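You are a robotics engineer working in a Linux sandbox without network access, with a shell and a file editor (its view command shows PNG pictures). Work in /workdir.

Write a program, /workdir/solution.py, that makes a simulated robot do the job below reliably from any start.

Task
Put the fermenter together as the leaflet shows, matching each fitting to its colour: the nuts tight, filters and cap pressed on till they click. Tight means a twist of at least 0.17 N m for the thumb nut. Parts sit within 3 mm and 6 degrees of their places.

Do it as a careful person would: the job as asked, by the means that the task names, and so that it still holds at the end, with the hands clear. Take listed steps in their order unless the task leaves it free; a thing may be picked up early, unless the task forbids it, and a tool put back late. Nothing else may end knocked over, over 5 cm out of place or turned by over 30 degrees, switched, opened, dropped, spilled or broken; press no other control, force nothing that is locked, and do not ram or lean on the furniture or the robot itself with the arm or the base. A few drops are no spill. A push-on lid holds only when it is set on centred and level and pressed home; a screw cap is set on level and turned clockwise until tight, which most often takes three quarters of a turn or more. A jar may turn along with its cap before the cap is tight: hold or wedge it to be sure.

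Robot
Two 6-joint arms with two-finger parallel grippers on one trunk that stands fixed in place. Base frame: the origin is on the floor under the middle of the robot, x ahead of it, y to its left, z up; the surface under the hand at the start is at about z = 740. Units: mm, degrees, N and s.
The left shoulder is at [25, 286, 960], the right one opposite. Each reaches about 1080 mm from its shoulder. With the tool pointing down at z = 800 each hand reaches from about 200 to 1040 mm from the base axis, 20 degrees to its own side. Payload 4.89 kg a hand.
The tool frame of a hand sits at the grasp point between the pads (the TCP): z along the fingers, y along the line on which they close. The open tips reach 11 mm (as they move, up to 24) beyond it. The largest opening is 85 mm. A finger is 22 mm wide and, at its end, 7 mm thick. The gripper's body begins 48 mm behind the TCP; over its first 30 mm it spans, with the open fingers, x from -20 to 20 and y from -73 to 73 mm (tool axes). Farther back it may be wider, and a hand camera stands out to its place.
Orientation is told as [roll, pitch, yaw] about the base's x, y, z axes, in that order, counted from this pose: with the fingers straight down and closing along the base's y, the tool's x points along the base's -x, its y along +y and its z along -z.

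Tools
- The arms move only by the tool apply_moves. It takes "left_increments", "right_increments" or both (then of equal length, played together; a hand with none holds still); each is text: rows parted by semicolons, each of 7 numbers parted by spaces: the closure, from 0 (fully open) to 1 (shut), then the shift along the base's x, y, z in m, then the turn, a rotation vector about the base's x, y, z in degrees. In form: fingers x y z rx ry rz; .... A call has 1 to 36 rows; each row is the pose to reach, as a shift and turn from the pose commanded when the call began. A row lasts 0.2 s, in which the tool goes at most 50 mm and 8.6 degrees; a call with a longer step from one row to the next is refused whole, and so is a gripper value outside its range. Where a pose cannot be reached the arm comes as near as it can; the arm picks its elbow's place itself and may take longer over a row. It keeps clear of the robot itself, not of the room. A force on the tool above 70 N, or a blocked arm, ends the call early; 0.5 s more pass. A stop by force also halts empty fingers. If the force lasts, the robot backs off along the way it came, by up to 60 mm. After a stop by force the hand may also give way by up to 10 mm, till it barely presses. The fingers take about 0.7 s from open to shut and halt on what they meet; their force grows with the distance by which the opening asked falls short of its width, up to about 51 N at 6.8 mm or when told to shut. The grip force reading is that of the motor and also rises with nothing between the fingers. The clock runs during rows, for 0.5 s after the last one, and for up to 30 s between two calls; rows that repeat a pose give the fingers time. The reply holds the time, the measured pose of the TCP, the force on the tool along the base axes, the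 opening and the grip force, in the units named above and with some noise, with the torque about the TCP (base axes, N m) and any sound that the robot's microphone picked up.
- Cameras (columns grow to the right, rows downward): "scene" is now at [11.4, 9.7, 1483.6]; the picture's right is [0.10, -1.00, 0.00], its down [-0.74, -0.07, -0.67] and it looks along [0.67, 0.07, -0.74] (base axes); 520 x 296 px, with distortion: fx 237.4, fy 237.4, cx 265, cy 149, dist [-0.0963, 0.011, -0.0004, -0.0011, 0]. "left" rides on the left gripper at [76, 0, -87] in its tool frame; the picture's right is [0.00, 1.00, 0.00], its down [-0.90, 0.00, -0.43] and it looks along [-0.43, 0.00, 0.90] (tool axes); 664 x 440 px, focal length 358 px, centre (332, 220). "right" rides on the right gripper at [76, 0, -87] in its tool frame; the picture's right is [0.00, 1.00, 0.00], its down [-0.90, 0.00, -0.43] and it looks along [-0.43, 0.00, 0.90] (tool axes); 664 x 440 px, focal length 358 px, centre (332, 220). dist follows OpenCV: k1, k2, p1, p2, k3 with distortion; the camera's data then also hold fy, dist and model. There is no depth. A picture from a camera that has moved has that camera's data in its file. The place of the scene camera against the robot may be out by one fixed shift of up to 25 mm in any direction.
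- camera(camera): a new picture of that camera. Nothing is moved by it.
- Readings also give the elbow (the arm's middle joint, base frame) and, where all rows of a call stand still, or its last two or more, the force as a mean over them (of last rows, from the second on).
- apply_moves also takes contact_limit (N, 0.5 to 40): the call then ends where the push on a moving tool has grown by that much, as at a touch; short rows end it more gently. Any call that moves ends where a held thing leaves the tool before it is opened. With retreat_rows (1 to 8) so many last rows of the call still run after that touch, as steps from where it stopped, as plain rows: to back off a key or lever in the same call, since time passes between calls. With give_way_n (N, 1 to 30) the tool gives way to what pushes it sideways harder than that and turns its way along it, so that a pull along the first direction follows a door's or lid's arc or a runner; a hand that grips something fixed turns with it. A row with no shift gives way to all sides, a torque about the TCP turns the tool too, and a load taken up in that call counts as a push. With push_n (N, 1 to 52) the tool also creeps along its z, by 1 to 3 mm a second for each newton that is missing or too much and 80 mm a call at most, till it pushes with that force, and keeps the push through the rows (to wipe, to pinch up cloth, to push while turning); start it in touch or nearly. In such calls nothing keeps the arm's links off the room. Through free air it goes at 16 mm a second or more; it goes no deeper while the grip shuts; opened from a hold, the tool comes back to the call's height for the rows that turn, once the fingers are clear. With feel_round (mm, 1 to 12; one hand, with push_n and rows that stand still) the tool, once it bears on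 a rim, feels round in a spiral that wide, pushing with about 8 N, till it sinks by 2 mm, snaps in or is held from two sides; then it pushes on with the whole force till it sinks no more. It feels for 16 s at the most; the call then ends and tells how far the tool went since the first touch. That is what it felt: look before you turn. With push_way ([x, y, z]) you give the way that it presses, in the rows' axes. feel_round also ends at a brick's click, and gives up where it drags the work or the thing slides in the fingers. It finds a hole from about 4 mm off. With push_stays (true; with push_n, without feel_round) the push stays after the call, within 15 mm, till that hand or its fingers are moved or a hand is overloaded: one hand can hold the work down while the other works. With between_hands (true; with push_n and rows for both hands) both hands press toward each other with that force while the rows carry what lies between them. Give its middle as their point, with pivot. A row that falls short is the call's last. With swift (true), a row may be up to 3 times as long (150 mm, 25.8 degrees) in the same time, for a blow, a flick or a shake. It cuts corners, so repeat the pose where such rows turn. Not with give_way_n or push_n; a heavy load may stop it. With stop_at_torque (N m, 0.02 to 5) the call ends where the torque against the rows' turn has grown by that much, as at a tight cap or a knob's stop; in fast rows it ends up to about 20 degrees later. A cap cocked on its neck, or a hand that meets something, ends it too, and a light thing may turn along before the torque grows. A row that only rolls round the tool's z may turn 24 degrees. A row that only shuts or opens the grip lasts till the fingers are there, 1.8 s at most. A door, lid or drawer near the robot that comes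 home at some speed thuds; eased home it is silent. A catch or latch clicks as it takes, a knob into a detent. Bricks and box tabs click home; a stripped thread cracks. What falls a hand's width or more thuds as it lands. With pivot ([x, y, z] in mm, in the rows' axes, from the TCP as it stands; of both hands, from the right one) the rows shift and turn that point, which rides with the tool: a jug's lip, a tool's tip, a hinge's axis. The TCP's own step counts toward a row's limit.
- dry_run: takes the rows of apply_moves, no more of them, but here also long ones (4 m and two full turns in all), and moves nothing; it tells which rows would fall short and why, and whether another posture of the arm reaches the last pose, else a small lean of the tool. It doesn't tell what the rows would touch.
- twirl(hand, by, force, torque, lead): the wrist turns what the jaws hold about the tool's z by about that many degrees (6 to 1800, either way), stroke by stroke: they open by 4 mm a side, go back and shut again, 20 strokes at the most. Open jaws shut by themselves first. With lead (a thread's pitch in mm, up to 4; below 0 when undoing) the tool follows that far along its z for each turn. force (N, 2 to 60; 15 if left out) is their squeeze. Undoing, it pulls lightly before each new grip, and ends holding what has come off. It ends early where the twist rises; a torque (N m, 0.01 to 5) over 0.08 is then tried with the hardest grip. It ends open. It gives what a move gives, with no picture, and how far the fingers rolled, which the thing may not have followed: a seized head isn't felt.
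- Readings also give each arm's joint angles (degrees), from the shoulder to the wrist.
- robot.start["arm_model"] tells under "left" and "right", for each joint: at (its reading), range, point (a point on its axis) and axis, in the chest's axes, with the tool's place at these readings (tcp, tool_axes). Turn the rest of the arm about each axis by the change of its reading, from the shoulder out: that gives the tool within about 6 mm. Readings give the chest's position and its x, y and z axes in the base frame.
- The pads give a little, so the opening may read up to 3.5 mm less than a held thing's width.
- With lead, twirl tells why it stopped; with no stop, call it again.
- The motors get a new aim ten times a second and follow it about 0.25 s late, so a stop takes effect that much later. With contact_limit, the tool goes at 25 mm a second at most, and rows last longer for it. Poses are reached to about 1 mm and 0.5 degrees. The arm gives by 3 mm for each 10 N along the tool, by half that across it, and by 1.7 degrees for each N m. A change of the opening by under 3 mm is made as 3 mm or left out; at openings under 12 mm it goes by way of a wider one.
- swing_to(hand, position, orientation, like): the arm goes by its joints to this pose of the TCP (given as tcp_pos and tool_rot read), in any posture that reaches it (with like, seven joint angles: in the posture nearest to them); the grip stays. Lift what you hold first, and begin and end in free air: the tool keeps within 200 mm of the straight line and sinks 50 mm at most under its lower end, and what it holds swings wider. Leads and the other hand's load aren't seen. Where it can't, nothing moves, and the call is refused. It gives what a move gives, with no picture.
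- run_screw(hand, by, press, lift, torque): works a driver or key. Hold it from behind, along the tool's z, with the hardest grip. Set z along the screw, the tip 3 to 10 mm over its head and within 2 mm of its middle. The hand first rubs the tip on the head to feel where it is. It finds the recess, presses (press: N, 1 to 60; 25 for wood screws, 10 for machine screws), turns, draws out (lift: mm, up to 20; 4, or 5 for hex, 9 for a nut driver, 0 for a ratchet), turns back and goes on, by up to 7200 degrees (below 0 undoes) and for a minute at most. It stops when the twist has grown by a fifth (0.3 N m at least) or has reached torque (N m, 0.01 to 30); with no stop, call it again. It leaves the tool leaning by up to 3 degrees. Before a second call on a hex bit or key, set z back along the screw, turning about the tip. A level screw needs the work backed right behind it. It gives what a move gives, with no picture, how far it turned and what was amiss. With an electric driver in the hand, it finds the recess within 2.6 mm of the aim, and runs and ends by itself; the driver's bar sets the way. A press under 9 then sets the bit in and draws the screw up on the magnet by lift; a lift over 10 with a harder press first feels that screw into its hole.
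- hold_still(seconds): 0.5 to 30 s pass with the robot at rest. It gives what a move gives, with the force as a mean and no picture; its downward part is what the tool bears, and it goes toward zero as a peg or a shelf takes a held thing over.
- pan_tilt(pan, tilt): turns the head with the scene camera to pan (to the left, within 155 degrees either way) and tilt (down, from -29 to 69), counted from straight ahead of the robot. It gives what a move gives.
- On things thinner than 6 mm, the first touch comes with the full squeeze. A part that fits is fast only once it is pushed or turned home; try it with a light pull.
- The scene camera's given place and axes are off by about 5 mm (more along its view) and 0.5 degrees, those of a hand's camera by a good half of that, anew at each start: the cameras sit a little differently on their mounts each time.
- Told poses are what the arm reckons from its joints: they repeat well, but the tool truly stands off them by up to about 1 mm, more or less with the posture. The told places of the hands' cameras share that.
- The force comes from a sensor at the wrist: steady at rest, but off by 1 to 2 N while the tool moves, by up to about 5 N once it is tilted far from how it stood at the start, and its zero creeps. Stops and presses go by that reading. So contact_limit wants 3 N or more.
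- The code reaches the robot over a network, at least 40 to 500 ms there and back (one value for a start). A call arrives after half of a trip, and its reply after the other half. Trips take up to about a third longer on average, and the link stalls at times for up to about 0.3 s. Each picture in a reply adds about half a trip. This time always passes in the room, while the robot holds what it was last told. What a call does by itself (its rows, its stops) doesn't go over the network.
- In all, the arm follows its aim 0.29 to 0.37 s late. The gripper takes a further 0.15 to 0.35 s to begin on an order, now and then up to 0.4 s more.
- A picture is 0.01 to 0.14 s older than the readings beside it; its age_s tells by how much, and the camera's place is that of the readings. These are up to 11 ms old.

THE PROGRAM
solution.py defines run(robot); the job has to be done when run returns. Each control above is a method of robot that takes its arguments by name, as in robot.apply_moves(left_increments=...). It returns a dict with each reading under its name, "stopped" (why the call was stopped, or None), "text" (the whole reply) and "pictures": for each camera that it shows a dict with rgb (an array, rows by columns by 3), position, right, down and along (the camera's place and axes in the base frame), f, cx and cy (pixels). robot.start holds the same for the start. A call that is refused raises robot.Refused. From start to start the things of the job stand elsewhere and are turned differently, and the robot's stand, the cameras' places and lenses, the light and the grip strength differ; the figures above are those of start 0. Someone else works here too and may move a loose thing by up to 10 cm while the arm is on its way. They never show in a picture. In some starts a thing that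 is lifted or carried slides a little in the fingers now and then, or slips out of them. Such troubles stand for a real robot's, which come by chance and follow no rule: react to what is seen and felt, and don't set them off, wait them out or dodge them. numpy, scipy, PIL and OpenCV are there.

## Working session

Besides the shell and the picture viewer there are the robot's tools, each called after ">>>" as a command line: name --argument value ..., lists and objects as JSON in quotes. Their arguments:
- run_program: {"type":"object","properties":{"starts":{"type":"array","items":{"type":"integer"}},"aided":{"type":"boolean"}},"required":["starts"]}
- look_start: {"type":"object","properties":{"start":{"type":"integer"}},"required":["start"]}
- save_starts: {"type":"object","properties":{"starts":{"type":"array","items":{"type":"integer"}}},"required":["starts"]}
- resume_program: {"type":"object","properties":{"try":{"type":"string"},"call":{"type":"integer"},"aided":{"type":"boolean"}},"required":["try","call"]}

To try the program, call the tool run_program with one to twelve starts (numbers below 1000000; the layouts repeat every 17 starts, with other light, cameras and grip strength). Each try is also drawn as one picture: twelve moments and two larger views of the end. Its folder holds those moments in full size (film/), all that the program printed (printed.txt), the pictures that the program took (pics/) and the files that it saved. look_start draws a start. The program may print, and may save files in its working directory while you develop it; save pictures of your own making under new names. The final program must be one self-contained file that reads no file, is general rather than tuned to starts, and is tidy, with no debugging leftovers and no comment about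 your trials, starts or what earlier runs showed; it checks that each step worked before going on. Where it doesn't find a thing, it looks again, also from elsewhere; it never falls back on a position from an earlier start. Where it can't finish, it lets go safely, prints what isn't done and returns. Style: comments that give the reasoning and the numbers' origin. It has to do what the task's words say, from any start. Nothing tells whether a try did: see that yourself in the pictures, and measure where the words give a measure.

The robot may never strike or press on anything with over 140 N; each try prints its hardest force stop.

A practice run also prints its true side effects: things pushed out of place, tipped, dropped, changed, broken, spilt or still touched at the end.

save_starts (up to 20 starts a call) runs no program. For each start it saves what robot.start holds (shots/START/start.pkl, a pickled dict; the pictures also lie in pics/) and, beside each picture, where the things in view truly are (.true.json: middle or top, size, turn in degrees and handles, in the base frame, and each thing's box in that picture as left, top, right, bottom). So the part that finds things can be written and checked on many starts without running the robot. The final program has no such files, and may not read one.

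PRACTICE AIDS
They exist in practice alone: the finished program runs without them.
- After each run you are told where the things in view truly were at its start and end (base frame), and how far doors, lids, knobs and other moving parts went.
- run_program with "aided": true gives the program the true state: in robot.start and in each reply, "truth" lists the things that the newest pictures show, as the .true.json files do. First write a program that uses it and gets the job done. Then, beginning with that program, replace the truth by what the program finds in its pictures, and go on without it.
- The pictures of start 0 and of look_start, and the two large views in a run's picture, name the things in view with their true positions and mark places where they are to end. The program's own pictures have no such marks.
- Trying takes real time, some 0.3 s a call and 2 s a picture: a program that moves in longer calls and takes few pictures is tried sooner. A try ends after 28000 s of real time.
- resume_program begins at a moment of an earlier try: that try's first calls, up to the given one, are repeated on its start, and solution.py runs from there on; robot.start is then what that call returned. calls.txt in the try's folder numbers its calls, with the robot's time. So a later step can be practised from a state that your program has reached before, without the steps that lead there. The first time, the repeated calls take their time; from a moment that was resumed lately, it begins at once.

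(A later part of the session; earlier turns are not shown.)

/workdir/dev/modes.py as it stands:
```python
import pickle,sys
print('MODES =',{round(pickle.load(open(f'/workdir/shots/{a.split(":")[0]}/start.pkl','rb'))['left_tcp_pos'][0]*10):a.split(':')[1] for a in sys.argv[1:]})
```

```bash
cd /workdir && wc -l src/*.py && ls runs | tail -20; cat dev/build.sh; cat dev/main.py
```

```text
   94 src/00_head.py
  283 src/10_shapes.py
  289 src/20_vision.py
  239 src/30_arm.py
  170 src/40_bench.py
   41 src/45_steps.py
  232 src/50_work.py
  108 src/55_wrench.py
  301 src/60_job.py
 1757 total
007_start7
008_start1
009_start1
009_start12
010_start1
010_start12
010_start5
011_start1
012_start106
012_start109
013_start106
013_start109
013_start112
013_start117
017_start103
017_start107
017_start109
017_start111
017_start112
017_start146
#!/bin/bash
# build.sh final | build.sh LAST [state.pkl]
cd /workdir
if [ "$1" = final ]; then cat src/*.py | grep -v '# dev$' > solution.py
else cat src/*.py dev/main.py > solution.py; echo "LAST = ${1:-99}" >> solution.py; python3 dev/modes.py $MODES >> solution.py
 if [ -n "$2" ]; then python3 -c "
import sys,pickle;b=open('$2','rb').read();print('RESUME = \"%s\"'%b.hex());print('call',pickle.loads(b)['calls'],file=sys.stderr)" >> solution.py; else echo "RESUME = None" >> solution.py; fi
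fi
python3 -m py_compile solution.py && rm -rf __pycache__


# ---- dev only
import sys, time, pickle, json, traceback
np.set_printoptions(precision=1, suppress=True, linewidth=200)
LOG = open('log.txt', 'w', buffering=1); RAW = open('raw.txt', 'w', buffering=1)
TRUTH = open('truth.txt', 'w', buffering=1)
STATE = dict(calls=0, t=0, n=0, t0=time.time())
def log(*a):
    LOG.write(f"[{STATE['calls']} {STATE['t']:.0f}s] " + ' '.join(f'{x:.2f}' if isinstance(x, float) else str(x) for x in a) + '\n')
_print = print
def print(*a):
    log('PRINT', *a); _print(*a)
def describe(plan):
    thing = plan.thing
    f = lambda t: f"yaw {heading(-t[:3,0]):.0f} lean {np.sign(-t[2,0]) * angle(t[:3,2], -UP):.0f} slack {plan.arm.slack(t):.0f}"
    return f"{thing.name} {thing.middle} {plan.arm.side} cost {plan.cost:.1f} open {plan.grasp.opening} | {f(thing.pose @ plan.grasp.pose)} | {f(plan.goal @ plan.grasp.pose)} {plan.goal[:3,3]}"
def show(shot, items, text):
    im = np.clip(shot.image, 0, 255).astype(np.uint8)[:, :, ::-1]; px = []; cols = []
    for it in items:
        v = Outline(it[0], it[1], shot, it[2] if len(it) > 2 else ())
        if not len(v.points): continue
        v.match(it[1], 2.0); m = v.misses(it[1])
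        px.append(v.pixels(it[1])); cols += [(0, 255, 0) if abs(a) < 0.7 and w > 0 else (0, 0, 255) if w > 0 else (255, 0, 255) for a, w in zip(m, v.weights)]
    if not px: return
    px = np.vstack(px)
    lo = np.maximum(px.min(0) - 20, 0).astype(int); hi = np.minimum(px.max(0) + 20, shot.size).astype(int); sc = 380 / max(hi - lo)
    im = cv2.resize(im[lo[1]:hi[1], lo[0]:hi[0]], None, fx=sc, fy=sc, interpolation=cv2.INTER_CUBIC)
    for p, c in zip(px, cols): cv2.circle(im, tuple(int(v) for v in np.rint((p - lo + .5) * sc - .5)), 1, c, -1)
    im = im[::-1, ::-1].copy(); cv2.putText(im, f"{STATE['calls']} {text}", (2, 12), 0, .45, (0, 255, 255), 1)
    STATE['n'] += 1; name = f"o{STATE['calls']:04d}_{STATE['n']:03d}_{text[:-5].replace(' ', '_')}"
    cv2.imwrite(name + '.jpg', im)
    FITS.append((name, text, STATE.get('pic'), shot.camera, shot.tool, shot.gap, items[0][1])); pickle.dump(FITS, open('fits.pkl', 'wb'))
FITS = []
class Spy:
    def __init__(self, robot): self.robot = robot; self.start = robot.start
    def __getattr__(self, name):
        def call(**k):
            STATE['calls'] += 1
            RAW.write(f"\n#{STATE['calls']} {name} " + str({a: (f"{b.count(';') + 1} rows ..{b.split(';')[-1]}" if 'incr' in a else b) for a, b in k.items()}) + '\n')
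            r = getattr(self.robot, name)(**k)
            STATE['t'] = r.get('time_s', STATE['t'])
            side = k.get('hand') or ('left' if 'left_increments' in k else 'right'); other = 'left' if side == 'right' else 'right'
            RAW.write(' | '.join(l.replace(side + '_', '') for l in r['text'].split('\n') if not l.startswith((other, 'chest', 'head', side + '_elbow', side + ' joints allow'))) + f" STOP={r['stopped']} " + str([x for x in r if x not in self.start and 'mean' not in x and 'allow' not in x]) + '\n')
            if name == 'camera': STATE['pic'] = f"p{STATE['calls']:04d}.png"; cv2.imwrite(STATE['pic'], np.asarray(r['pictures'][k['camera']]['rgb'])[:, :, ::-1]); STATE['f'] = r['pictures'][k['camera']]['f']
            if r.get('heard') or r['stopped'] and 'asked' not in r['stopped'] or 'leant' in r['text']: log('    !!', r.get('heard'), r['stopped'])
            if r.get('truth') and name == 'camera': TRUTH.write(json.dumps([STATE['calls'], r['truth']]) + '\n')
            return r
        return call
def dump(job, k):
    pickle.dump(dict(k=k, calls=STATE['calls'], table=job.table, outline=job.outline, things=[(t.name, t.pose, t.mounted) for t in job.things], seated={STEPS.index(a): job.things.index(b) for a, b in job.seated.items()},
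                     arms=[(a.told_mount, a.mount, a.aim, a.asked_gap) for a in job.arms], start={a: b for a, b in job.arms[0].robot.start.items() if a != 'pictures'}), open(f'state{k:02d}.pkl', 'wb'))
def restore(robot):
    d = pickle.loads(bytes.fromhex(RESUME)); robot.start = {**d['start'], **robot.start}; job = Job(robot); STATE['calls'] = d['calls']
    job.table, job.outline = d['table'], d['outline']
    for n, p, m in d['things']: job.things.append(Thing(n, p)); job.things[-1].mounted = m
    job.seated = {STEPS[a]: job.things[b] for a, b in d['seated'].items()}
    for a, v in zip(job.arms, d['arms']): a.told_mount, a.mount, a.aim, a.asked_gap = v; a.play([a.aim])
    return job, d['k']
def mishap(job, step, mode):
    if mode == 'flip' and step.part in ('nut', 'cap') and step is not NUTS[1]:
        try:
            thing = [t for t in job.named(step.part) if not t.mounted][0]
            goal = pose_at((*job.free_spots(thing)[1], job.table)) @ thing.kind.rests['upside down']
            plan = job.relay(thing, goal, 10); log('MISHAP', describe(plan)); job.carry(plan); job.search([step.part], job.last_seen)
            thing = job.things[-1]; plan = best_plan(job.arms, thing, goal, 10, job.others(thing), job.table); log('MISHAP', describe(plan)); job.carry(plan)
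            job.search([step.part], job.last_seen)
            for t in job.named('nut')[:-1] if step.part == 'nut' else (): t.name = 'x'
            job.lacking = lambda name: Job.lacking(job, name)[len(job.named('x')) * (name == 'nut'):]
        except Exception: log(traceback.format_exc())
        return
    for t in job.named('x'): t.name = 'nut'
    if mode == 'flip' and step.part in ('vessel', 'cage', 'gasket', 'head plate', 'stirrer'): return
    def pick(plan):
        del job.pick; job.pick(plan); arm = plan.arm
        arm.withdraw(35 if mode == 'flip' or step.part == 'vessel' else draw_out(plan.thing) + 10)
        if mode == 'drop' and plan.thing.kind.shape.foot < 0:
            tool = shifted(arm.aim, polar(-110, heading(arm.aim[:3, 3]))); arm.move(tool, shifted(tool, -UP * 60))
        arm.load = None; arm.grip(plan.grasp.width + 20); arm.withdraw(32); raise Setback('MISHAP ' + step.part)
    job.pick = pick
def run(robot):
    robot = Spy(robot); robot.Refused = robot.robot.Refused
    try:
        if RESUME: job, first = restore(robot)
        else: job, first = Job(robot), 0; job.persist(job.survey)
        mode = MODES.get(round(robot.start['left_tcp_pos'][0] * 10)); log('mode', mode)
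        for k in range(first, min(LAST, len(STEPS))):
            if mode and k in (7, 8): continue
            if mode: mishap(job, STEPS[k], mode)
            dump(job, k); log('=== step', k, STEPS[k].part, 'real', round(time.time() - STATE['t0']))
            job.complete(STEPS[k])
        dump(job, min(LAST, len(STEPS)))
        if LAST > 18:
            plate = job.anchor; arm = job.arm_for(plate.middle); t = Thing('nut', shifted(plate.pose, UP * 20))
            for yaw in (-35, 35): job.look_at(arm, replace_radius(t), tool_axes(arm.bearing(t.middle) + yaw, 40), WIDEST)
        job.clear_hands(); print('END')
    except Exception:
        log(traceback.format_exc()); _print('FAILED', traceback.format_exc()[-300:])
def replace_radius(t): t.kind = KINDS['gasket']; return t
```

```bash
cd /workdir && cat src/60_job.py
```

```text
# ------------------------------------------------------------------------------------ the job

ATTEMPTS = 6
SEATED = 3.0, 6.0       # mm and degrees, from the task


class Job(Bench):
    """Takes the parts one by one to their seats."""

    def __init__(self, robot):
        super().__init__(robot)
        self.seated = {}                # the part in each step's seat
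        self.last_seen = self.gaze      # where to begin looking for a part that is gone

    # -- carrying a part

    def sight(self, thing, shot, spread):
        """Make sure that a loose part still lies as it did: someone may have moved it."""
        before = thing.pose
        if self.refit(thing, [shot], spread) < FAINT or angle(before[:3, 2], thing.pose[:3, 2]) > 25:
            raise Setback(f"the {thing.name} no longer lay as it had been seen")

    def pick(self, plan):
        thing, arm, grasp = plan.thing, plan.arm, plan.grasp
        gap = grasp.opening if thing.kind.shape.radius > 30 else WIDEST
        self.sight(thing, self.look_at(arm, thing, (thing.pose @ grasp.pose)[:3, :3], gap), 4)
        self.travel(arm, shifted(thing.pose @ grasp.pose, UP * APPROACH), grasp.opening)
        self.sight(thing, arm.shoot(), 1.5)
        tool = thing.pose @ grasp.pose
        if arm.feel(tool, 6) and distance(arm.pose, tool) > 2.5:
            raise Setback(f"the fingers met something on their way down to the {thing.name}")
        arm.grip(0)
        log("  gripped", arm.gap, grasp.width, arm.force, arm.pose[:3, 3] - tool[:3, 3])  # dev
        if not grasp.width - 3.5 < arm.gap < grasp.width + 2.5:     # the pads give by up to 3.5
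            width = arm.gap
            arm.grip(grasp.opening)
            raise Setback(f"the fingers closed to {width:.0f} mm on the {thing.name}")
        arm.load, arm.hold = thing, inverse(grasp.pose)

    def measure_hold(self, plan, shot):
        """Fit the part between the fingers; there it may have slid, or swung about their line."""
        arm, thing = plan.arm, plan.thing
        about, expected = shot.tool @ pose_at(plan.grasp.point), shot.tool @ arm.hold
        pose, score = fit_warily(thing.kind.shape, expected, [shot], (1, 0.4, 1, 1, 1.5, 1), (5, 0.5, 5, 2, 8, 2), about)
        log("  hold", round(score, 2), (inverse(about) @ pose @ inverse(expected) @ about)[:3, 3], turn_between(expected, pose) @ about[:3, :3], arm.gap, arm.force)  # dev
        show(shot, [(thing.kind.shape, pose)], f"held {thing.name} {score:4.2f}")  # dev
        if score > FAINT:
            thing.pose, arm.hold = pose, inverse(shot.tool) @ pose

    def lower(self, plan):
        """Let the held part down until something bears it; tells whether that is its seat."""
        arm, tool = plan.arm, plan.goal @ inverse(plan.arm.hold)
        if arm.feel(shifted(tool, UP * (plan.entry + 6)), 7):
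            return False
        # A light touch first, then enough to slide down a chamfer, then a search for the hole.
        for limit, search in ((7, False), (12, False), (7, True), (7, True)):
            if search:
                stop = arm.play([arm.aim] * 3, push_n=6, feel_round=3, push_way=[0, 0, -1])
                log("  felt round", arm.pose[:3, 3] - tool[:3, 3], stop)  # dev
            # The arm lags, and gives 0.5 mm for each newton, so the aim lies well under the seat.
            arm.feel(shifted(arm.aim, UP * (tool[2, 3] - arm.aim[2, 3] - 20)), limit, pace=3)
            log("  lowered", limit, arm.pose[:3, 3] - tool[:3, 3], arm.force, arm.clicked)  # dev
            if arm.pose[2, 3] - tool[2, 3] < SEATED[0]:
                break
        return abs(arm.pose[2, 3] - tool[2, 3]) < SEATED[0]

    def set_down(self, plan, base=None):
        """Measure part and seat in one picture, so that the camera's errors cancel, and lower the part."""
        arm = plan.arm
        for _ in range(3):
            self.travel(arm, arm.within_reach(shifted(plan.goal @ inverse(arm.hold), UP * (plan.entry + 45))))
            shot = arm.shoot()
            self.measure_hold(plan, shot)
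            if base:
                before, score = base.pose, self.follow(shot)
                if base is not self.anchor:
                    score = np.fmax(score, self.refit(base, [shot], 1.0))
                if score < ABSENT:
                    raise Setback("the fermenter no longer stood where it had been seen")
                plan.goal = base.pose @ inverse(before) @ plan.goal
            if self.lower(plan):
                return
            arm.withdraw(max(5, (plan.goal - plan.thing.pose)[2, 3] + plan.entry + 6))
        raise Setback(f"the {plan.thing.name} did not go down into its place")

    def carry(self, plan, base=None):
        """Take a part to its goal or, failing that, back.  Afterwards it has to be found anew."""
        thing, arm = plan.thing, plan.arm
        try:
            self.pick(plan)
        finally:
            self.things.remove(thing)
            self.last_seen = thing.middle
        back = replace(plan, goal=thing.pose, entry=draw_out(thing) - 12)
        try:
            arm.withdraw(draw_out(thing))
            self.set_down(plan, base)
        except Setback:
            if arm.load:
                self.put_back(back)
            raise
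        finally:
            self.let_go(plan)

    def put_back(self, plan):
        arm = plan.arm
        log("put back")  # dev
        try:
            self.set_down(plan)
        except Setback:
            if arm.load:                # wherever it is now, it is not let go before something bears it
                arm.feel(shifted(arm.aim, UP * (self.table - arm.aim[2, 3])), 7)

    def let_go(self, plan):
        arm = plan.arm
        arm.load, self.last_seen = None, plan.thing.middle
        arm.move(plan.grasp.opening, arm.within_reach(shifted(arm.aim, UP * APPROACH)), pace=15)

    # -- bringing a part to its seat

    def seat(self, step):
        return self.named(step.base)[0].pose @ pose_at(step.seat, turn(step.yaw))

    def inspect(self, step, arm):
        """Look for the step's part in its seat, from up to three sides; tells whether it sits there."""
        thing, askew = Thing(step.part, self.seat(step)), None
        self.things.append(thing)
        for yaw in (0, 70, -70):
            shot = self.look_at(arm, thing, tool_axes(arm.bearing(thing.middle) + yaw, -5))
            self.follow(shot)
            thing.pose = self.seat(step)
            shape, covers = thing.kind.head, self.covers(thing)
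            spin = float(thing.kind.repeat > 0)
            pose, score = fit_warily(shape, thing.pose, [shot], (1, 1, 0.8, 0, 0, spin), (3, 3, 4, 5, 5, 4 * spin), None, covers)
            offset = np.linalg.norm(apply(pose, shape.middle) - thing.middle)
            log("  inspect", thing.name, round(score, 2), apply(pose, shape.middle) - thing.middle, turn_between(thing.pose, pose))  # dev
            show(shot, [(shape, pose, covers)], f"seated {thing.name} {score:4.2f}")  # dev
            if score > FAINT and offset < SEATED[0] and angle(pose[:3, 2], UP) < SEATED[1]:
                thing.pose = pose_at(apply(pose, shape.middle) - shape.middle, turn(heading(pose[:3, 0])))
                thing.mounted, self.seated[step] = True, thing
                return True
            askew = pose if score > SURE and pose[2, 3] > thing.pose[2, 3] else askew
        if askew is None:
            self.things.remove(thing)
        else:
            thing.pose = askew          # it is taken again from there
        return False

    def relay(self, thing, goal, entry):
        """A plan that lays a part down where one grasp can take it on to its goal."""
        others = self.others(thing)
        for spot in self.free_spots(thing):
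            options = []
            for rest in thing.kind.rests.values():
                for yaw in range(0, 360, 45) if rest[2, 2] < 0.9 else (0,) * int(rest[2, 3] == 0):
                    halfway = Thing(thing.name, pose_at((*spot, self.table), turn(yaw)) @ rest)
                    second = best_plan(self.arms, halfway, goal, entry, others, self.table)
                    first = second and best_plan(self.arms, thing, halfway.pose, 10, others, self.table, keyed=False)
                    if first:
                        options.append(replace(first, cost=first.cost + second.cost))
            if options:
                return min(options, key=lambda plan: plan.cost)
        raise Setback(f"no grasp takes the {thing.name} to its place")

    def lacking(self, name):
        return [step.part for step in STEPS if step.part == name][len(self.named(name)):]

    def mount(self, step):
        base = self.named(step.base)[0]
        for _ in range(3):
            self.search(self.lacking(step.part), self.last_seen)
            loose = [thing for thing in self.named(step.part) if not thing.mounted]
            if not loose:               # it may have dropped right into its seat
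                if self.inspect(step, self.arm_for(base.middle)):
                    return
                raise Setback(f"the {step.part} is nowhere to be seen")
            plans = [best_plan(self.arms, thing, self.seat(step), step.entry, self.others(thing), self.table)
                     for thing in loose]
            plan = min(filter(None, plans), key=lambda plan: plan.cost, default=None)
            if plan:
                log("plan", describe(plan))  # dev
                self.carry(plan, base)
                if not self.inspect(step, plan.arm):
                    break
                return
            plan = self.relay(loose[0], self.seat(step), step.entry)
            log("relay", describe(plan))  # dev
            self.carry(plan)
        raise Setback(f"the {step.part} does not sit in its place")

    # -- making it fast

    def press(self, thing):
        """Press on its top until it clicks: between the pads it would slide at about 25 N."""
        if any(arm.clicked for arm in self.arms):
            return
        arm, grasp, costs = min(stances(self.arms, presses(thing.kind), thing, self.others(thing), self.table),
                                key=lambda stance: stance[2].min(), default=(None,) * 3)
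        if not arm:
            raise Setback(f"no hand has room to press on the {thing.name}")
        stance = YAW_POSES[np.argmin(costs)] @ grasp.pose
        self.travel(arm, shifted(stance, thing.pose[:3, 3] + UP * APPROACH), 0)
        self.follow(arm.shoot())
        tool = shifted(stance, thing.pose[:3, 3])
        if not arm.feel(shifted(tool, -UP * 12), 5, pace=3) or distance(arm.pose, tool) > 5:
            raise Setback(f"the fingers did not find the top of the {thing.name}")
        log("  touched", arm.side, angle(tool[:3, 2], -UP), arm.pose[:3, 3] - tool[:3, 3], arm.clicked)  # dev
        for push in (20, 30, 40, 52):   # push fits take up to 45 N
            if not arm.clicked:
                stop = arm.play([arm.aim] * 8, push_n=push, push_way=[0, 0, -1])
                log("  pressed", push, arm.pose[:3, 3] - tool[:3, 3], arm.force, arm.gap, arm.clicked, stop)  # dev
        arm.withdraw(APPROACH)
        if not arm.clicked:
            raise Setback(f"the {thing.name} did not click")

    def nut_height(self, step, shot):
        """How far over the plate a nut is; it can only have moved along its rod."""
        self.follow(shot)
        nut, seat = self.seated[step], self.seat(step)
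        pose, score = fit(nut.kind.shape, shifted(seat, UP * (nut.pose - seat)[2, 3]), [shot], (0.2, 0.2, 3, 0, 0, 0))
        log("  nut height", pose[2, 3] - seat[2, 3] + THREAD, pose[2, 3] - self.table, score)  # dev
        show(shot, [(nut.kind.shape, pose)], f"screwed nut {score:4.2f}")  # dev
        if not score > FAINT:
            self.things.remove(self.seated.pop(step))
            raise Setback("the nut no longer shows on its rod")
        nut.pose = pose
        return pose[2, 3] - seat[2, 3] + THREAD

    def run_down(self, step):
        """Screw a nut down to just over the plate: tightened alone, it would lever the plate up."""
        wrench = Wrench(self, self.seated[step])
        for _ in range(5):
            height = self.nut_height(step, wrench.arm.shoot())
            if height < 1.0:
                return wrench.arm.withdraw(APPROACH)
            wrench.spin(360 * (min(height, THREAD) - 0.4) / PITCH)
        wrench.spin(-360 * (max(0, THREAD - height) + 2) / PITCH)
        self.seated.pop(step).mounted = False
        raise Setback("the nut did not run down its thread, and is set on again")

    def tighten_nuts(self):
        """Crosswise, and round again until none of them has come loose by the others."""
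        for _ in range(4):
            turned = []
            for step in NUTS:
                wrench = Wrench(self, self.seated[step])
                turned.append(wrench.tighten())
                wrench.arm.withdraw(APPROACH)
            if max(turned) < 45:        # so much can go by the give of pads and wrist
                break

    # -- the whole

    def do(self, step):
        if step not in self.seated:
            self.mount(step)
        if step.finish == "click":
            self.press(self.seated[step])
        if step.finish == "screw":
            self.run_down(step)

    def persist(self, action, *arguments):
        """Try again after a setback, with a fresh look at the fermenter."""
        for attempt in range(ATTEMPTS):
            try:
                if attempt and any(thing.mounted for thing in self.things):
                    self.find_fermenter()
                return action(*arguments)
            except Setback as setback:
                if attempt == ATTEMPTS - 1:
                    raise
                print(f"Trying again: {setback}.")

    def complete(self, step):
        for arm in self.arms:
            arm.clicked = False
        self.persist(self.do, step)
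        if step is NUTS[-1]:
            self.persist(self.tighten_nuts)

    def clear_hands(self):
        for arm in self.arms:
            try:
                self.travel(arm, arm.home)
            except Setback as setback:
                print(f"The {arm.side} hand stays where it is: {setback}.")


def run(robot):
    job, to_do = Job(robot), list(STEPS)
    try:
        job.persist(job.survey)
        while to_do:
            job.complete(to_do[0])
            to_do.pop(0)
        print("The fermenter is put together.")
    except Setback as setback:
        print(f"Giving up: {setback}.  Not done: {', '.join(step.part for step in to_do)}.")
    job.clear_hands()
```

```bash
cd /workdir && cat src/00_head.py src/10_shapes.py
```

```text
"""Put the bench fermenter together as its leaflet shows.

Order (leaflet steps 2 to 11): vessel, baffle cage, stirrer, gasket, head plate, four thumb
nuts, three probes, two pipes and the cooler, cap and two filters, motor.

Every part is handled alike.  Its wire model is fitted to the edges in the hand cameras'
pictures; an arm and a grasp are chosen that reach, and keep clear, at both ends of the way; the
part is measured again between the fingers, set down by feel, and looked at in its place.

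Units are mm, degrees and N.  A pose is a 4 x 4 matrix in the base frame.  The parts' sizes are
read off pictures of the kit; those of the hand come from the robot's description.
"""
import itertools
from dataclasses import dataclass, replace
from functools import cached_property, lru_cache

import cv2
import numpy as np
from scipy.spatial.transform import Rotation

UP = np.array([0.0, 0.0, 1.0])
FINGERS_DOWN = np.diag([-1.0, 1.0, -1.0])       # the tool's axes at orientation [0, 0, 0]


class Setback(Exception):
    """A step did not work out; the message says what was seen or felt."""


# ---------------------------------------------------------------------------------- geometry

def pose_at(place=(0, 0, 0), axes=None):
    pose = np.eye(4)
    pose[:3, 3] = place
    if axes is not None:
        pose[:3, :3] = axes
    return pose


def turn(yaw=0.0, pitch=0.0, roll=0.0):
    return Rotation.from_euler("xyz", [roll, pitch, yaw], degrees=True).as_matrix()


def shifted(pose, by):
    return pose_at(pose[:3, 3] + by, pose[:3, :3])


def apply(pose, points):
    return np.asarray(points, float) @ pose[:3, :3].T + pose[:3, 3]


def inverse(pose):
    return pose_at(-pose[:3, 3] @ pose[:3, :3], pose[:3, :3].T)


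def nudges(steps):
    """Poses from rows of (shift, rotation vector)."""
    steps = np.atleast_2d(steps)
    poses = np.tile(np.eye(4), (len(steps), 1, 1))
    poses[:, :3, :3] = Rotation.from_rotvec(steps[:, 3:], degrees=True).as_matrix()
    poses[:, :3, 3] = steps[:, :3]
    return poses


def turn_between(start, end):
    return Rotation.from_matrix(end[:3, :3] @ start[:3, :3].T).as_rotvec(degrees=True)


def blend(start, end, share):
    axes = Rotation.from_rotvec(share * turn_between(start, end), degrees=True).as_matrix()
    return pose_at(start[:3, 3] + share * (end - start)[:3, 3], axes @ start[:3, :3])


def distance(first, second):
    return float(np.linalg.norm(first[:3, 3] - second[:3, 3]))


def angle(first, second):
    return float(np.degrees(np.arccos(np.clip(first @ second, -1, 1))))


def heading(vector):
    return float(np.degrees(np.arctan2(vector[1], vector[0])))


def polar(radius, bearing, z=0.0):
    return np.array([radius * np.cos(np.radians(bearing)), radius * np.sin(np.radians(bearing)), z])


def wrap(degrees):
    return (degrees + 180) % 360 - 180


def unit(vectors):
    return vectors / np.maximum(np.linalg.norm(vectors, axis=-1, keepdims=True), 1e-9)


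# ------------------------------------------------------------------------------------ shapes

class Shape:
    """A wire model: turned bodies along z, straight edges, and spots of known colour."""

    def __init__(self, spacing, see_through=False):
        self.spacing = spacing          # between the points at which edges are sampled
        self.see_through = see_through
        self.cones = []                 # x, y, z0, r0, z1, r1, bore
        self.bulk = []                  # more such cones, without edges, around what juts out
        self.blocks = []                # x, y, half length, half width, top: obstacles only
        self.spots = []                 # point, colour
        self.points = np.zeros((0, 3))
        self.tangents = np.zeros((0, 3))

    def _add(self, points, tangents):
        self.points = np.vstack([self.points, points])
        self.tangents = np.vstack([self.tangents, np.broadcast_to(tangents, points.shape)])

    def ring(self, radius, z, at=(0, 0)):
        count = max(10, int(2 * np.pi * radius / self.spacing))
        out = np.array([polar(1, 360 * k / count) for k in range(count)])
        self._add(radius * out + [at[0], at[1], z], np.cross(UP, out))
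        return self

    def turned(self, profile, at=(0, 0), bore=0.0, rings=True):
        """A body with this (radius, z) outline, listed upwards."""
        for (r0, z0), (r1, z1) in zip(profile, profile[1:]):
            if z1 > z0:
                self.cones.append((at[0], at[1], z0, r0, z1, r1, bore))
        for radius, z in profile if rings else ():
            self.ring(radius, z, at)
        if bore and rings:
            self.ring(bore, profile[-1][1], at)
        return self

    def line(self, *corners):
        for start, end in zip(np.array(corners, float), np.array(corners[1:], float)):
            self._add(self._between(start, end), unit(end - start))
        return self

    def paint(self, colour, *points):
        self.spots += [(np.array(point, float), colour) for point in points]
        return self

    def _between(self, start, end):
        count = max(1, round(np.linalg.norm(end - start) / self.spacing))
        return start + np.outer((np.arange(count) + 0.5) / count, end - start)

    @cached_property
    def foot(self):
        return min([*self.points[:, 2], *(cone[2] for cone in self.cones)])

    @cached_property
    def top(self):
        return max([*self.points[:, 2], *(cone[4] for cone in self.cones)])

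    @cached_property
    def middle(self):
        return UP * (self.foot + self.top) / 2

    @cached_property
    def radius(self):
        return float(np.linalg.norm(self.points[:, :2], axis=1).max())

    @cached_property
    def hull(self):
        """Points on its outside, to keep it off other things while it is carried."""
        return np.array([polar(radius, bearing, z) + (x, y, 0) for x, y, z0, r0, z1, r1, _ in self.cones + self.bulk
                         for radius, z in np.linspace((r0, z0), (r1, z1), 2 + int(z1 - z0) // 25)
                         for bearing in range(0, 360, 30 if radius > 15 else 90)] + list(self.points[::4]))

    def hides(self, points, eye, roughly=False):
        """Which points have one of the bodies between them and the eye (all in own axes)."""
        if self.see_through or not self.cones:
            return np.zeros(len(points), bool)
        x, y, z0, r0, z1, r1, bore = np.array(self.cones + roughly * self.bulk).T[:, :, None]
        ray = eye - points
        rise = np.where(np.abs(ray[:, 2]) < 1e-6, 1e-6, ray[:, 2])
        skin = 0.15                     # bodies are shrunk so that they don't hide their own rims
        ends = np.clip([(z0 + skin - points[:, 2]) / rise, (z1 - skin - points[:, 2]) / rise], 0, 1)
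        enter, leave = ends.min(0), ends.max(0)
        px, py = points[:, 0] - x, points[:, 1] - y
        nearest = -(px * ray[:, 0] + py * ray[:, 1]) / (ray[:, 0] ** 2 + ray[:, 1] ** 2 + 1e-9)
        along = np.array([enter, np.clip(nearest, enter, leave), leave])
        radial = np.hypot(px + along * ray[:, 0], py + along * ray[:, 1])
        outer = r0 + (r1 - r0) * (points[:, 2] + along * rise - z0) / (z1 - z0)
        return ((leave > enter) & (radial < outer - skin).any(0)
                & (radial.max(0) > bore + skin)).any(0)

    def edges(self, eye):
        """Points and tangents of the creases and outlines that show from the eye (own axes)."""
        points, tangents = [self.points], [self.tangents]
        for x, y, z0, r0, z1, r1, _ in self.cones:
            away = eye[:2] - (x, y)
            cosine = (r0 + (r1 - r0) * (eye[2] - z0) / (z1 - z0)) / max(np.hypot(*away), 1e-6)
            for side in (1, -1) if abs(cosine) < 1 else ():
                bearing = heading(away) + side * np.degrees(np.arccos(cosine))
                low, high = polar(r0, bearing, z0), polar(r1, bearing, z1)
                points.append(self._between(low, high) + (x, y, 0))
                tangents.append(np.broadcast_to(unit(high - low), points[-1].shape))
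        points, tangents = np.vstack(points), np.vstack(tangents)
        shown = ~self.hides(points, eye)
        return points[shown], tangents[shown]


# The stand's axes: origin on the table under the vessel's seat, y towards the wide pair of rods.
RODS = [polar(72, bearing)[:2] for bearing in (35, 235, 145, 305)]      # listed crosswise
ROD_TOP = 142.0
PORTS = {colour: polar(34, 60 * k)[:2]
         for k, colour in enumerate(("yellow", "green", "purple", "orange", "red", "blue"))}
PORT_HEIGHT = 16.0      # above the head plate's underside
RACK_TOP = 114.0        # the fittings hang in the rack by their shoulders


def stand_shape():
    shape = Shape(5).turned([(60, 18), (60, 35)], bore=54, rings=False).ring(60, 35)
    shape.line((-85, -78, 18), (85, -78, 18), (85, 78, 18), (-85, 78, 18), (-85, -78, 18))
    for rod in RODS:
        shape.turned([(3, 24.5), (3, ROD_TOP)], rod, rings=False).ring(6, 24.5, rod)
    shape.blocks.append((0, 0, 85, 78, 18))
    return shape.paint("navy", *[(x, y, 18) for x in (-75, 75) for y in (-68, -25, 10, 68)])


def plate_shape():
    shape = Shape(3).turned([(13, 6), (13, 32)], rings=False).ring(13, 32).ring(4.6, 32)
    shape.cones.append((0, 0, 0, 62, 6, 62, 0))
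    for colour, port in PORTS.items():
        shape.turned([(10, 6), (10, PORT_HEIGHT)], port, bore=7.8, rings=False)
        shape.ring(10, 6.5, port).ring(10, PORT_HEIGHT, port).ring(6.2, 14.8, port)
        shape.paint(colour, *[polar(8.3, bearing, PORT_HEIGHT) + (*port, 0) for bearing in (0, 180)])
    for rod in RODS:
        shape.ring(3.5, 6, rod)
    shape.line((-41, -70, 6), (41, -70, 6))
    for side in (1, -1):
        shape.line((side * 52.1, -60.9, 6), (side * 69.8, 39.4, 6))
        shape.line((side * 61, 52.1, 6), (side * 11, 62, 6))
    shape.bulk += [(0, 0, 0, 72, 6, 72, 0)] + [(*0.8 * rod, 0, 26, 6, 26, 0) for rod in RODS]
    return shape


def cage_shape():
    shape = Shape(4).turned([(48.5, 77), (48.5, 85)], bore=44.8).ring(44.8, 77)
    shape.turned([(49, 0), (49, 6)], bore=44.8, rings=False).ring(49, 6).ring(44.8, 6)
    shape.turned([(7.5, 6), (7.5, 49)], bore=6.2, rings=False).ring(7.5, 49).ring(4.1, 47)
    for bearing in (0, 120, 240):
        shape.line(polar(42, bearing, 6), polar(42, bearing, 90), polar(49, bearing, 90))
        shape.blocks.append((*polar(45.5, bearing)[:2], 2.5, 2.5, 90))
        for side in (90, -90):
            edge = polar(3, bearing + side, 4)
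            shape.line(polar(9, bearing) + edge, polar(42, bearing) + edge)
    return shape


def stirrer_shape(blades=True):
    """From the blunt foot upwards; two six-bladed wheels, the longer end of the shaft on top.

    Lying, it rests on its blades; upright they may be turned any way, and are left out.
    """
    shape = Shape(2).turned([(2, 0), (4, 4), (4, 99), (1.7, 106)], rings=False).ring(1.7, 106)
    for z in (37, 59):
        for bearing in range(30, 360, 60) if blades else ():
            shape.line(polar(10, bearing, z - 5), polar(20, bearing, z - 5),
                       polar(20, bearing, z + 5), polar(10, bearing, z + 5))
        shape.cones += [(0, 0, z - 1, 14, z + 1, 14, 0), (0, 0, z - 5, 6, z + 5, 6, 0)]
        shape.bulk.append((0, 0, z - 5, 20, z + 5, 20, 0))
    return shape if blades else shape.ring(14, 60)


def stirrer_ends():
    """Only its ends tell which way round it lies: the pointed one is 10 mm the longer."""
    shape = Shape(0.7).turned([(2, 0), (4, 4)], rings=False).ring(2, 0)
    return shape.turned([(4, 95), (4, 99), (1.7, 106)], rings=False).ring(1.7, 106), 48


def filter_shape(colour):
    shape = Shape(1.5).turned([(7, 0), (7, 11), (8.4, 11), (10.9, 13.5), (10.9, 26.8), (8.4, 29.3),
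                               (3.5, 29.3), (3.5, 37.7)])
    return shape.paint(colour, (0, 0, 21), (0, 0, 4), (0, 7, 21), (0, -7, 21), (0, 0, 34))


def leaflet_shape():
    """The A3 board leans back by 30 degrees; its lower right frames, with the top view, mark it."""
    def at(across, up):
        return across, up * 0.5, 4 + up * 0.866

    shape = Shape(7).line(at(-60, 0), at(210, 0), at(210, 95))
    shape.line(at(84, 12), at(158, 12), at(158, 80), at(84, 80), at(84, 12))
    shape.line(at(-60, 95), at(200, 95)).line(at(40, 7), at(40, 95))
    shape.blocks += [(0, 150, 212, 150 - up * 0.5, 4 + (up + 20) * 0.866) for up in range(0, 300, 20)]
    shape.paint("navy", at(89, 30), at(153, 30))
    return shape.paint("purple", at(113, 58)).paint("green", at(128, 58))


def pads_shape(gap, tip):
    """Both finger pads in tool axes, as the hand's camera sees them: 22 x 37.6, rubber on metal."""
    shape = Shape(1)
    corner = [(5.7 + 5.3 * np.cos(a), 5.3 - 5.3 * np.sin(a)) for a in np.radians(range(0, 91, 18))]
    outline = [(11, 6.6, 5.3), (11, 6.6, 37.6), (11, 0, 37.6), (-11, 0, 37.6),
               *[(-x, 0, up) for x, up in corner], *[(x, 0, up) for x, up in corner[:1:-1]],
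               (corner[2][0], 6.6, corner[2][1])]
    for side, edge in itertools.product((1, -1), (outline, [(11, 1.5, 5.3), (11, 1.5, 37.6)])):
        shape.line(*[(x, side * (gap / 2 + out), tip - up) for x, out, up in edge])
    return shape


def rack_shape():
    shape = Shape(10).line((-135, -18, RACK_TOP), (135, -18, RACK_TOP))
    shape.blocks += [(0, 0, 136, 19, RACK_TOP), (0, 0, 136, 32, 7)]
    return shape


class Kind:
    """What a part looks like, how it can come to rest on the table, and where to take hold of it."""

    def __init__(self, shape, grips=(), upright=0.0, lying=None, repeat=0, head=None, yaws=None, ends=None,
                 flips=False):
        self.shape = shape
        self.head = head or shape       # what there is to go by while it stands in a hole
        self.grips = grips              # how far off its axis, upper end, width, length between the pads
        self.repeat = repeat            # the turn after which it looks the same; 0 if round
        self.yaws = yaws or (0, repeat)         # the turns in which it is looked for when upright
        # What tells its two ends apart, and the height about which the rest of it is symmetric.
        self.ends, self.waist = ends or (shape, shape.middle[2])
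        self.rests = {}                 # the first is how it is laid out, the others how it may fall
        if upright is not None:
            self.rests["upright"] = pose_at(UP * upright)
        if lying is not None:
            self.rests["lying"] = pose_at(UP * lying, turn(pitch=90)) @ pose_at(-shape.middle)
        if flips:
            self.rests["upright"], self.rests["upside down"] = np.eye(4), pose_at(UP * shape.top, turn(roll=180))

    def looks(self, pose):
        """The model of what shows of it when it rests in this pose."""
        return self.head if pose[2, 2] > 0.9 else self.shape


def fitting(colour, length, stem, body, height, nub):
    """A probe or pipe, from its shoulder: stem below, coloured body and metal nub above."""
    def head():
        shape = Shape(2).turned([(body, 0), (body, height - 2)])
        shape.turned([(nub, height), (nub, height + 8.3)])
        return shape.paint(colour, *[(0, 0, share * height) for share in (0.4, 0.25, 0.55)],
                           *[polar(body - 1.5, bearing, height - 1) for bearing in (0, 90, 180, 270)])

    neck = [(stem, -25), (6, -19)] if stem < 6 else []
    whole = head().turned([(stem / 3, -length), (stem, 5 - length), *neck, (6, 0)], rings=False)
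    return Kind(whole, [(0, height - 1, 2 * body, 20)], upright=RACK_TOP, lying=body, head=head())


KINDS = {
    "stand": Kind(stand_shape(), repeat=360),
    "leaflet": Kind(leaflet_shape(), repeat=360, yaws=(-130, -50)),     # it faces its reader
    "rack": Kind(rack_shape(), repeat=180),
    "holder": Kind(Shape(3).turned([(26, 0), (26, 6)]).turned([(9, 6), (9, 29.5)], bore=4.3)
                   .paint("white", *[polar(20, bearing, 6) for bearing in range(0, 360, 60)])),
    "vessel": Kind(Shape(5, see_through=True).turned([(53, 0), (53, 95), (57, 95), (57, 100)], bore=50, rings=False)
                   .ring(57, 100).ring(50, 100).ring(50, 4), [(52.9, 100, 8.2, 22)]),
    "cage": Kind(cage_shape(), [(0, 49, 15, 12), (46, 85, 5, 14)], repeat=120),
    "stirrer": Kind(stirrer_shape(), [(0, 91, 8, 16), (0, 24, 8, 16)], upright=None, lying=17.6,
                    head=stirrer_shape(blades=False), ends=stirrer_ends()),
    "gasket": Kind(Shape(5).turned([(61, 0), (61, 10)], bore=48)
                   .paint("red", *[polar(55, bearing, 10) for bearing in range(0, 360, 45)]),
                   [(53.9, 10, 14.2, 8)]),
    "head plate": Kind(plate_shape(), [(0, 32, 26, 13.5)], repeat=360),
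    "nut": Kind(Shape(1.5).turned([(7.5, 0), (7.5, 6)]).turned([(11.7, 6), (11.7, 18)]).ring(4.4, 0).ring(3.3, 18)
                .paint("brass", *[polar(8, bearing, 17) for bearing in range(0, 360, 60)]),
                [(0, 18, 23.6, 13)], lying=11.7, flips=True),
    "temperature probe": fitting("yellow", 92, 3, 8.85, 34, 5),
    "oxygen probe": fitting("blue", 96, 6, 8.85, 40, 5),
    "acidity probe": fitting("red", 96, 6, 8.85, 40, 5),
    "sampling pipe": fitting("orange", 84, 3, 8.85, 30, 3.5),
    "exhaust cooler": fitting("purple", 28, 6, 10, 52, 3.5),
    "air pipe": fitting("green", 104, 3, 8.85, 30, 3.5),
    "cap": Kind(Shape(1.2).turned([(8, 0), (8, 16), (6, 18)]).ring(4.4, 0)
                .paint("orange", (0, 0, 9), *[polar(4, bearing, 16) for bearing in (0, 120, 240)]),
                [(0, 17, 16, 13)], lying=8, flips=True),
    "exhaust filter": Kind(filter_shape("purple"), [(0, 27, 22, 14)], upright=None, lying=11, flips=True),
    "air filter": Kind(filter_shape("green"), [(0, 27, 22, 14)], upright=None, lying=11, flips=True),
    "motor": Kind(Shape(3).turned([(17, 0), (17, 20), (17, 78), (17, 84), (15, 86)]), [(0, 85, 34, 22)], lying=17),
}
```

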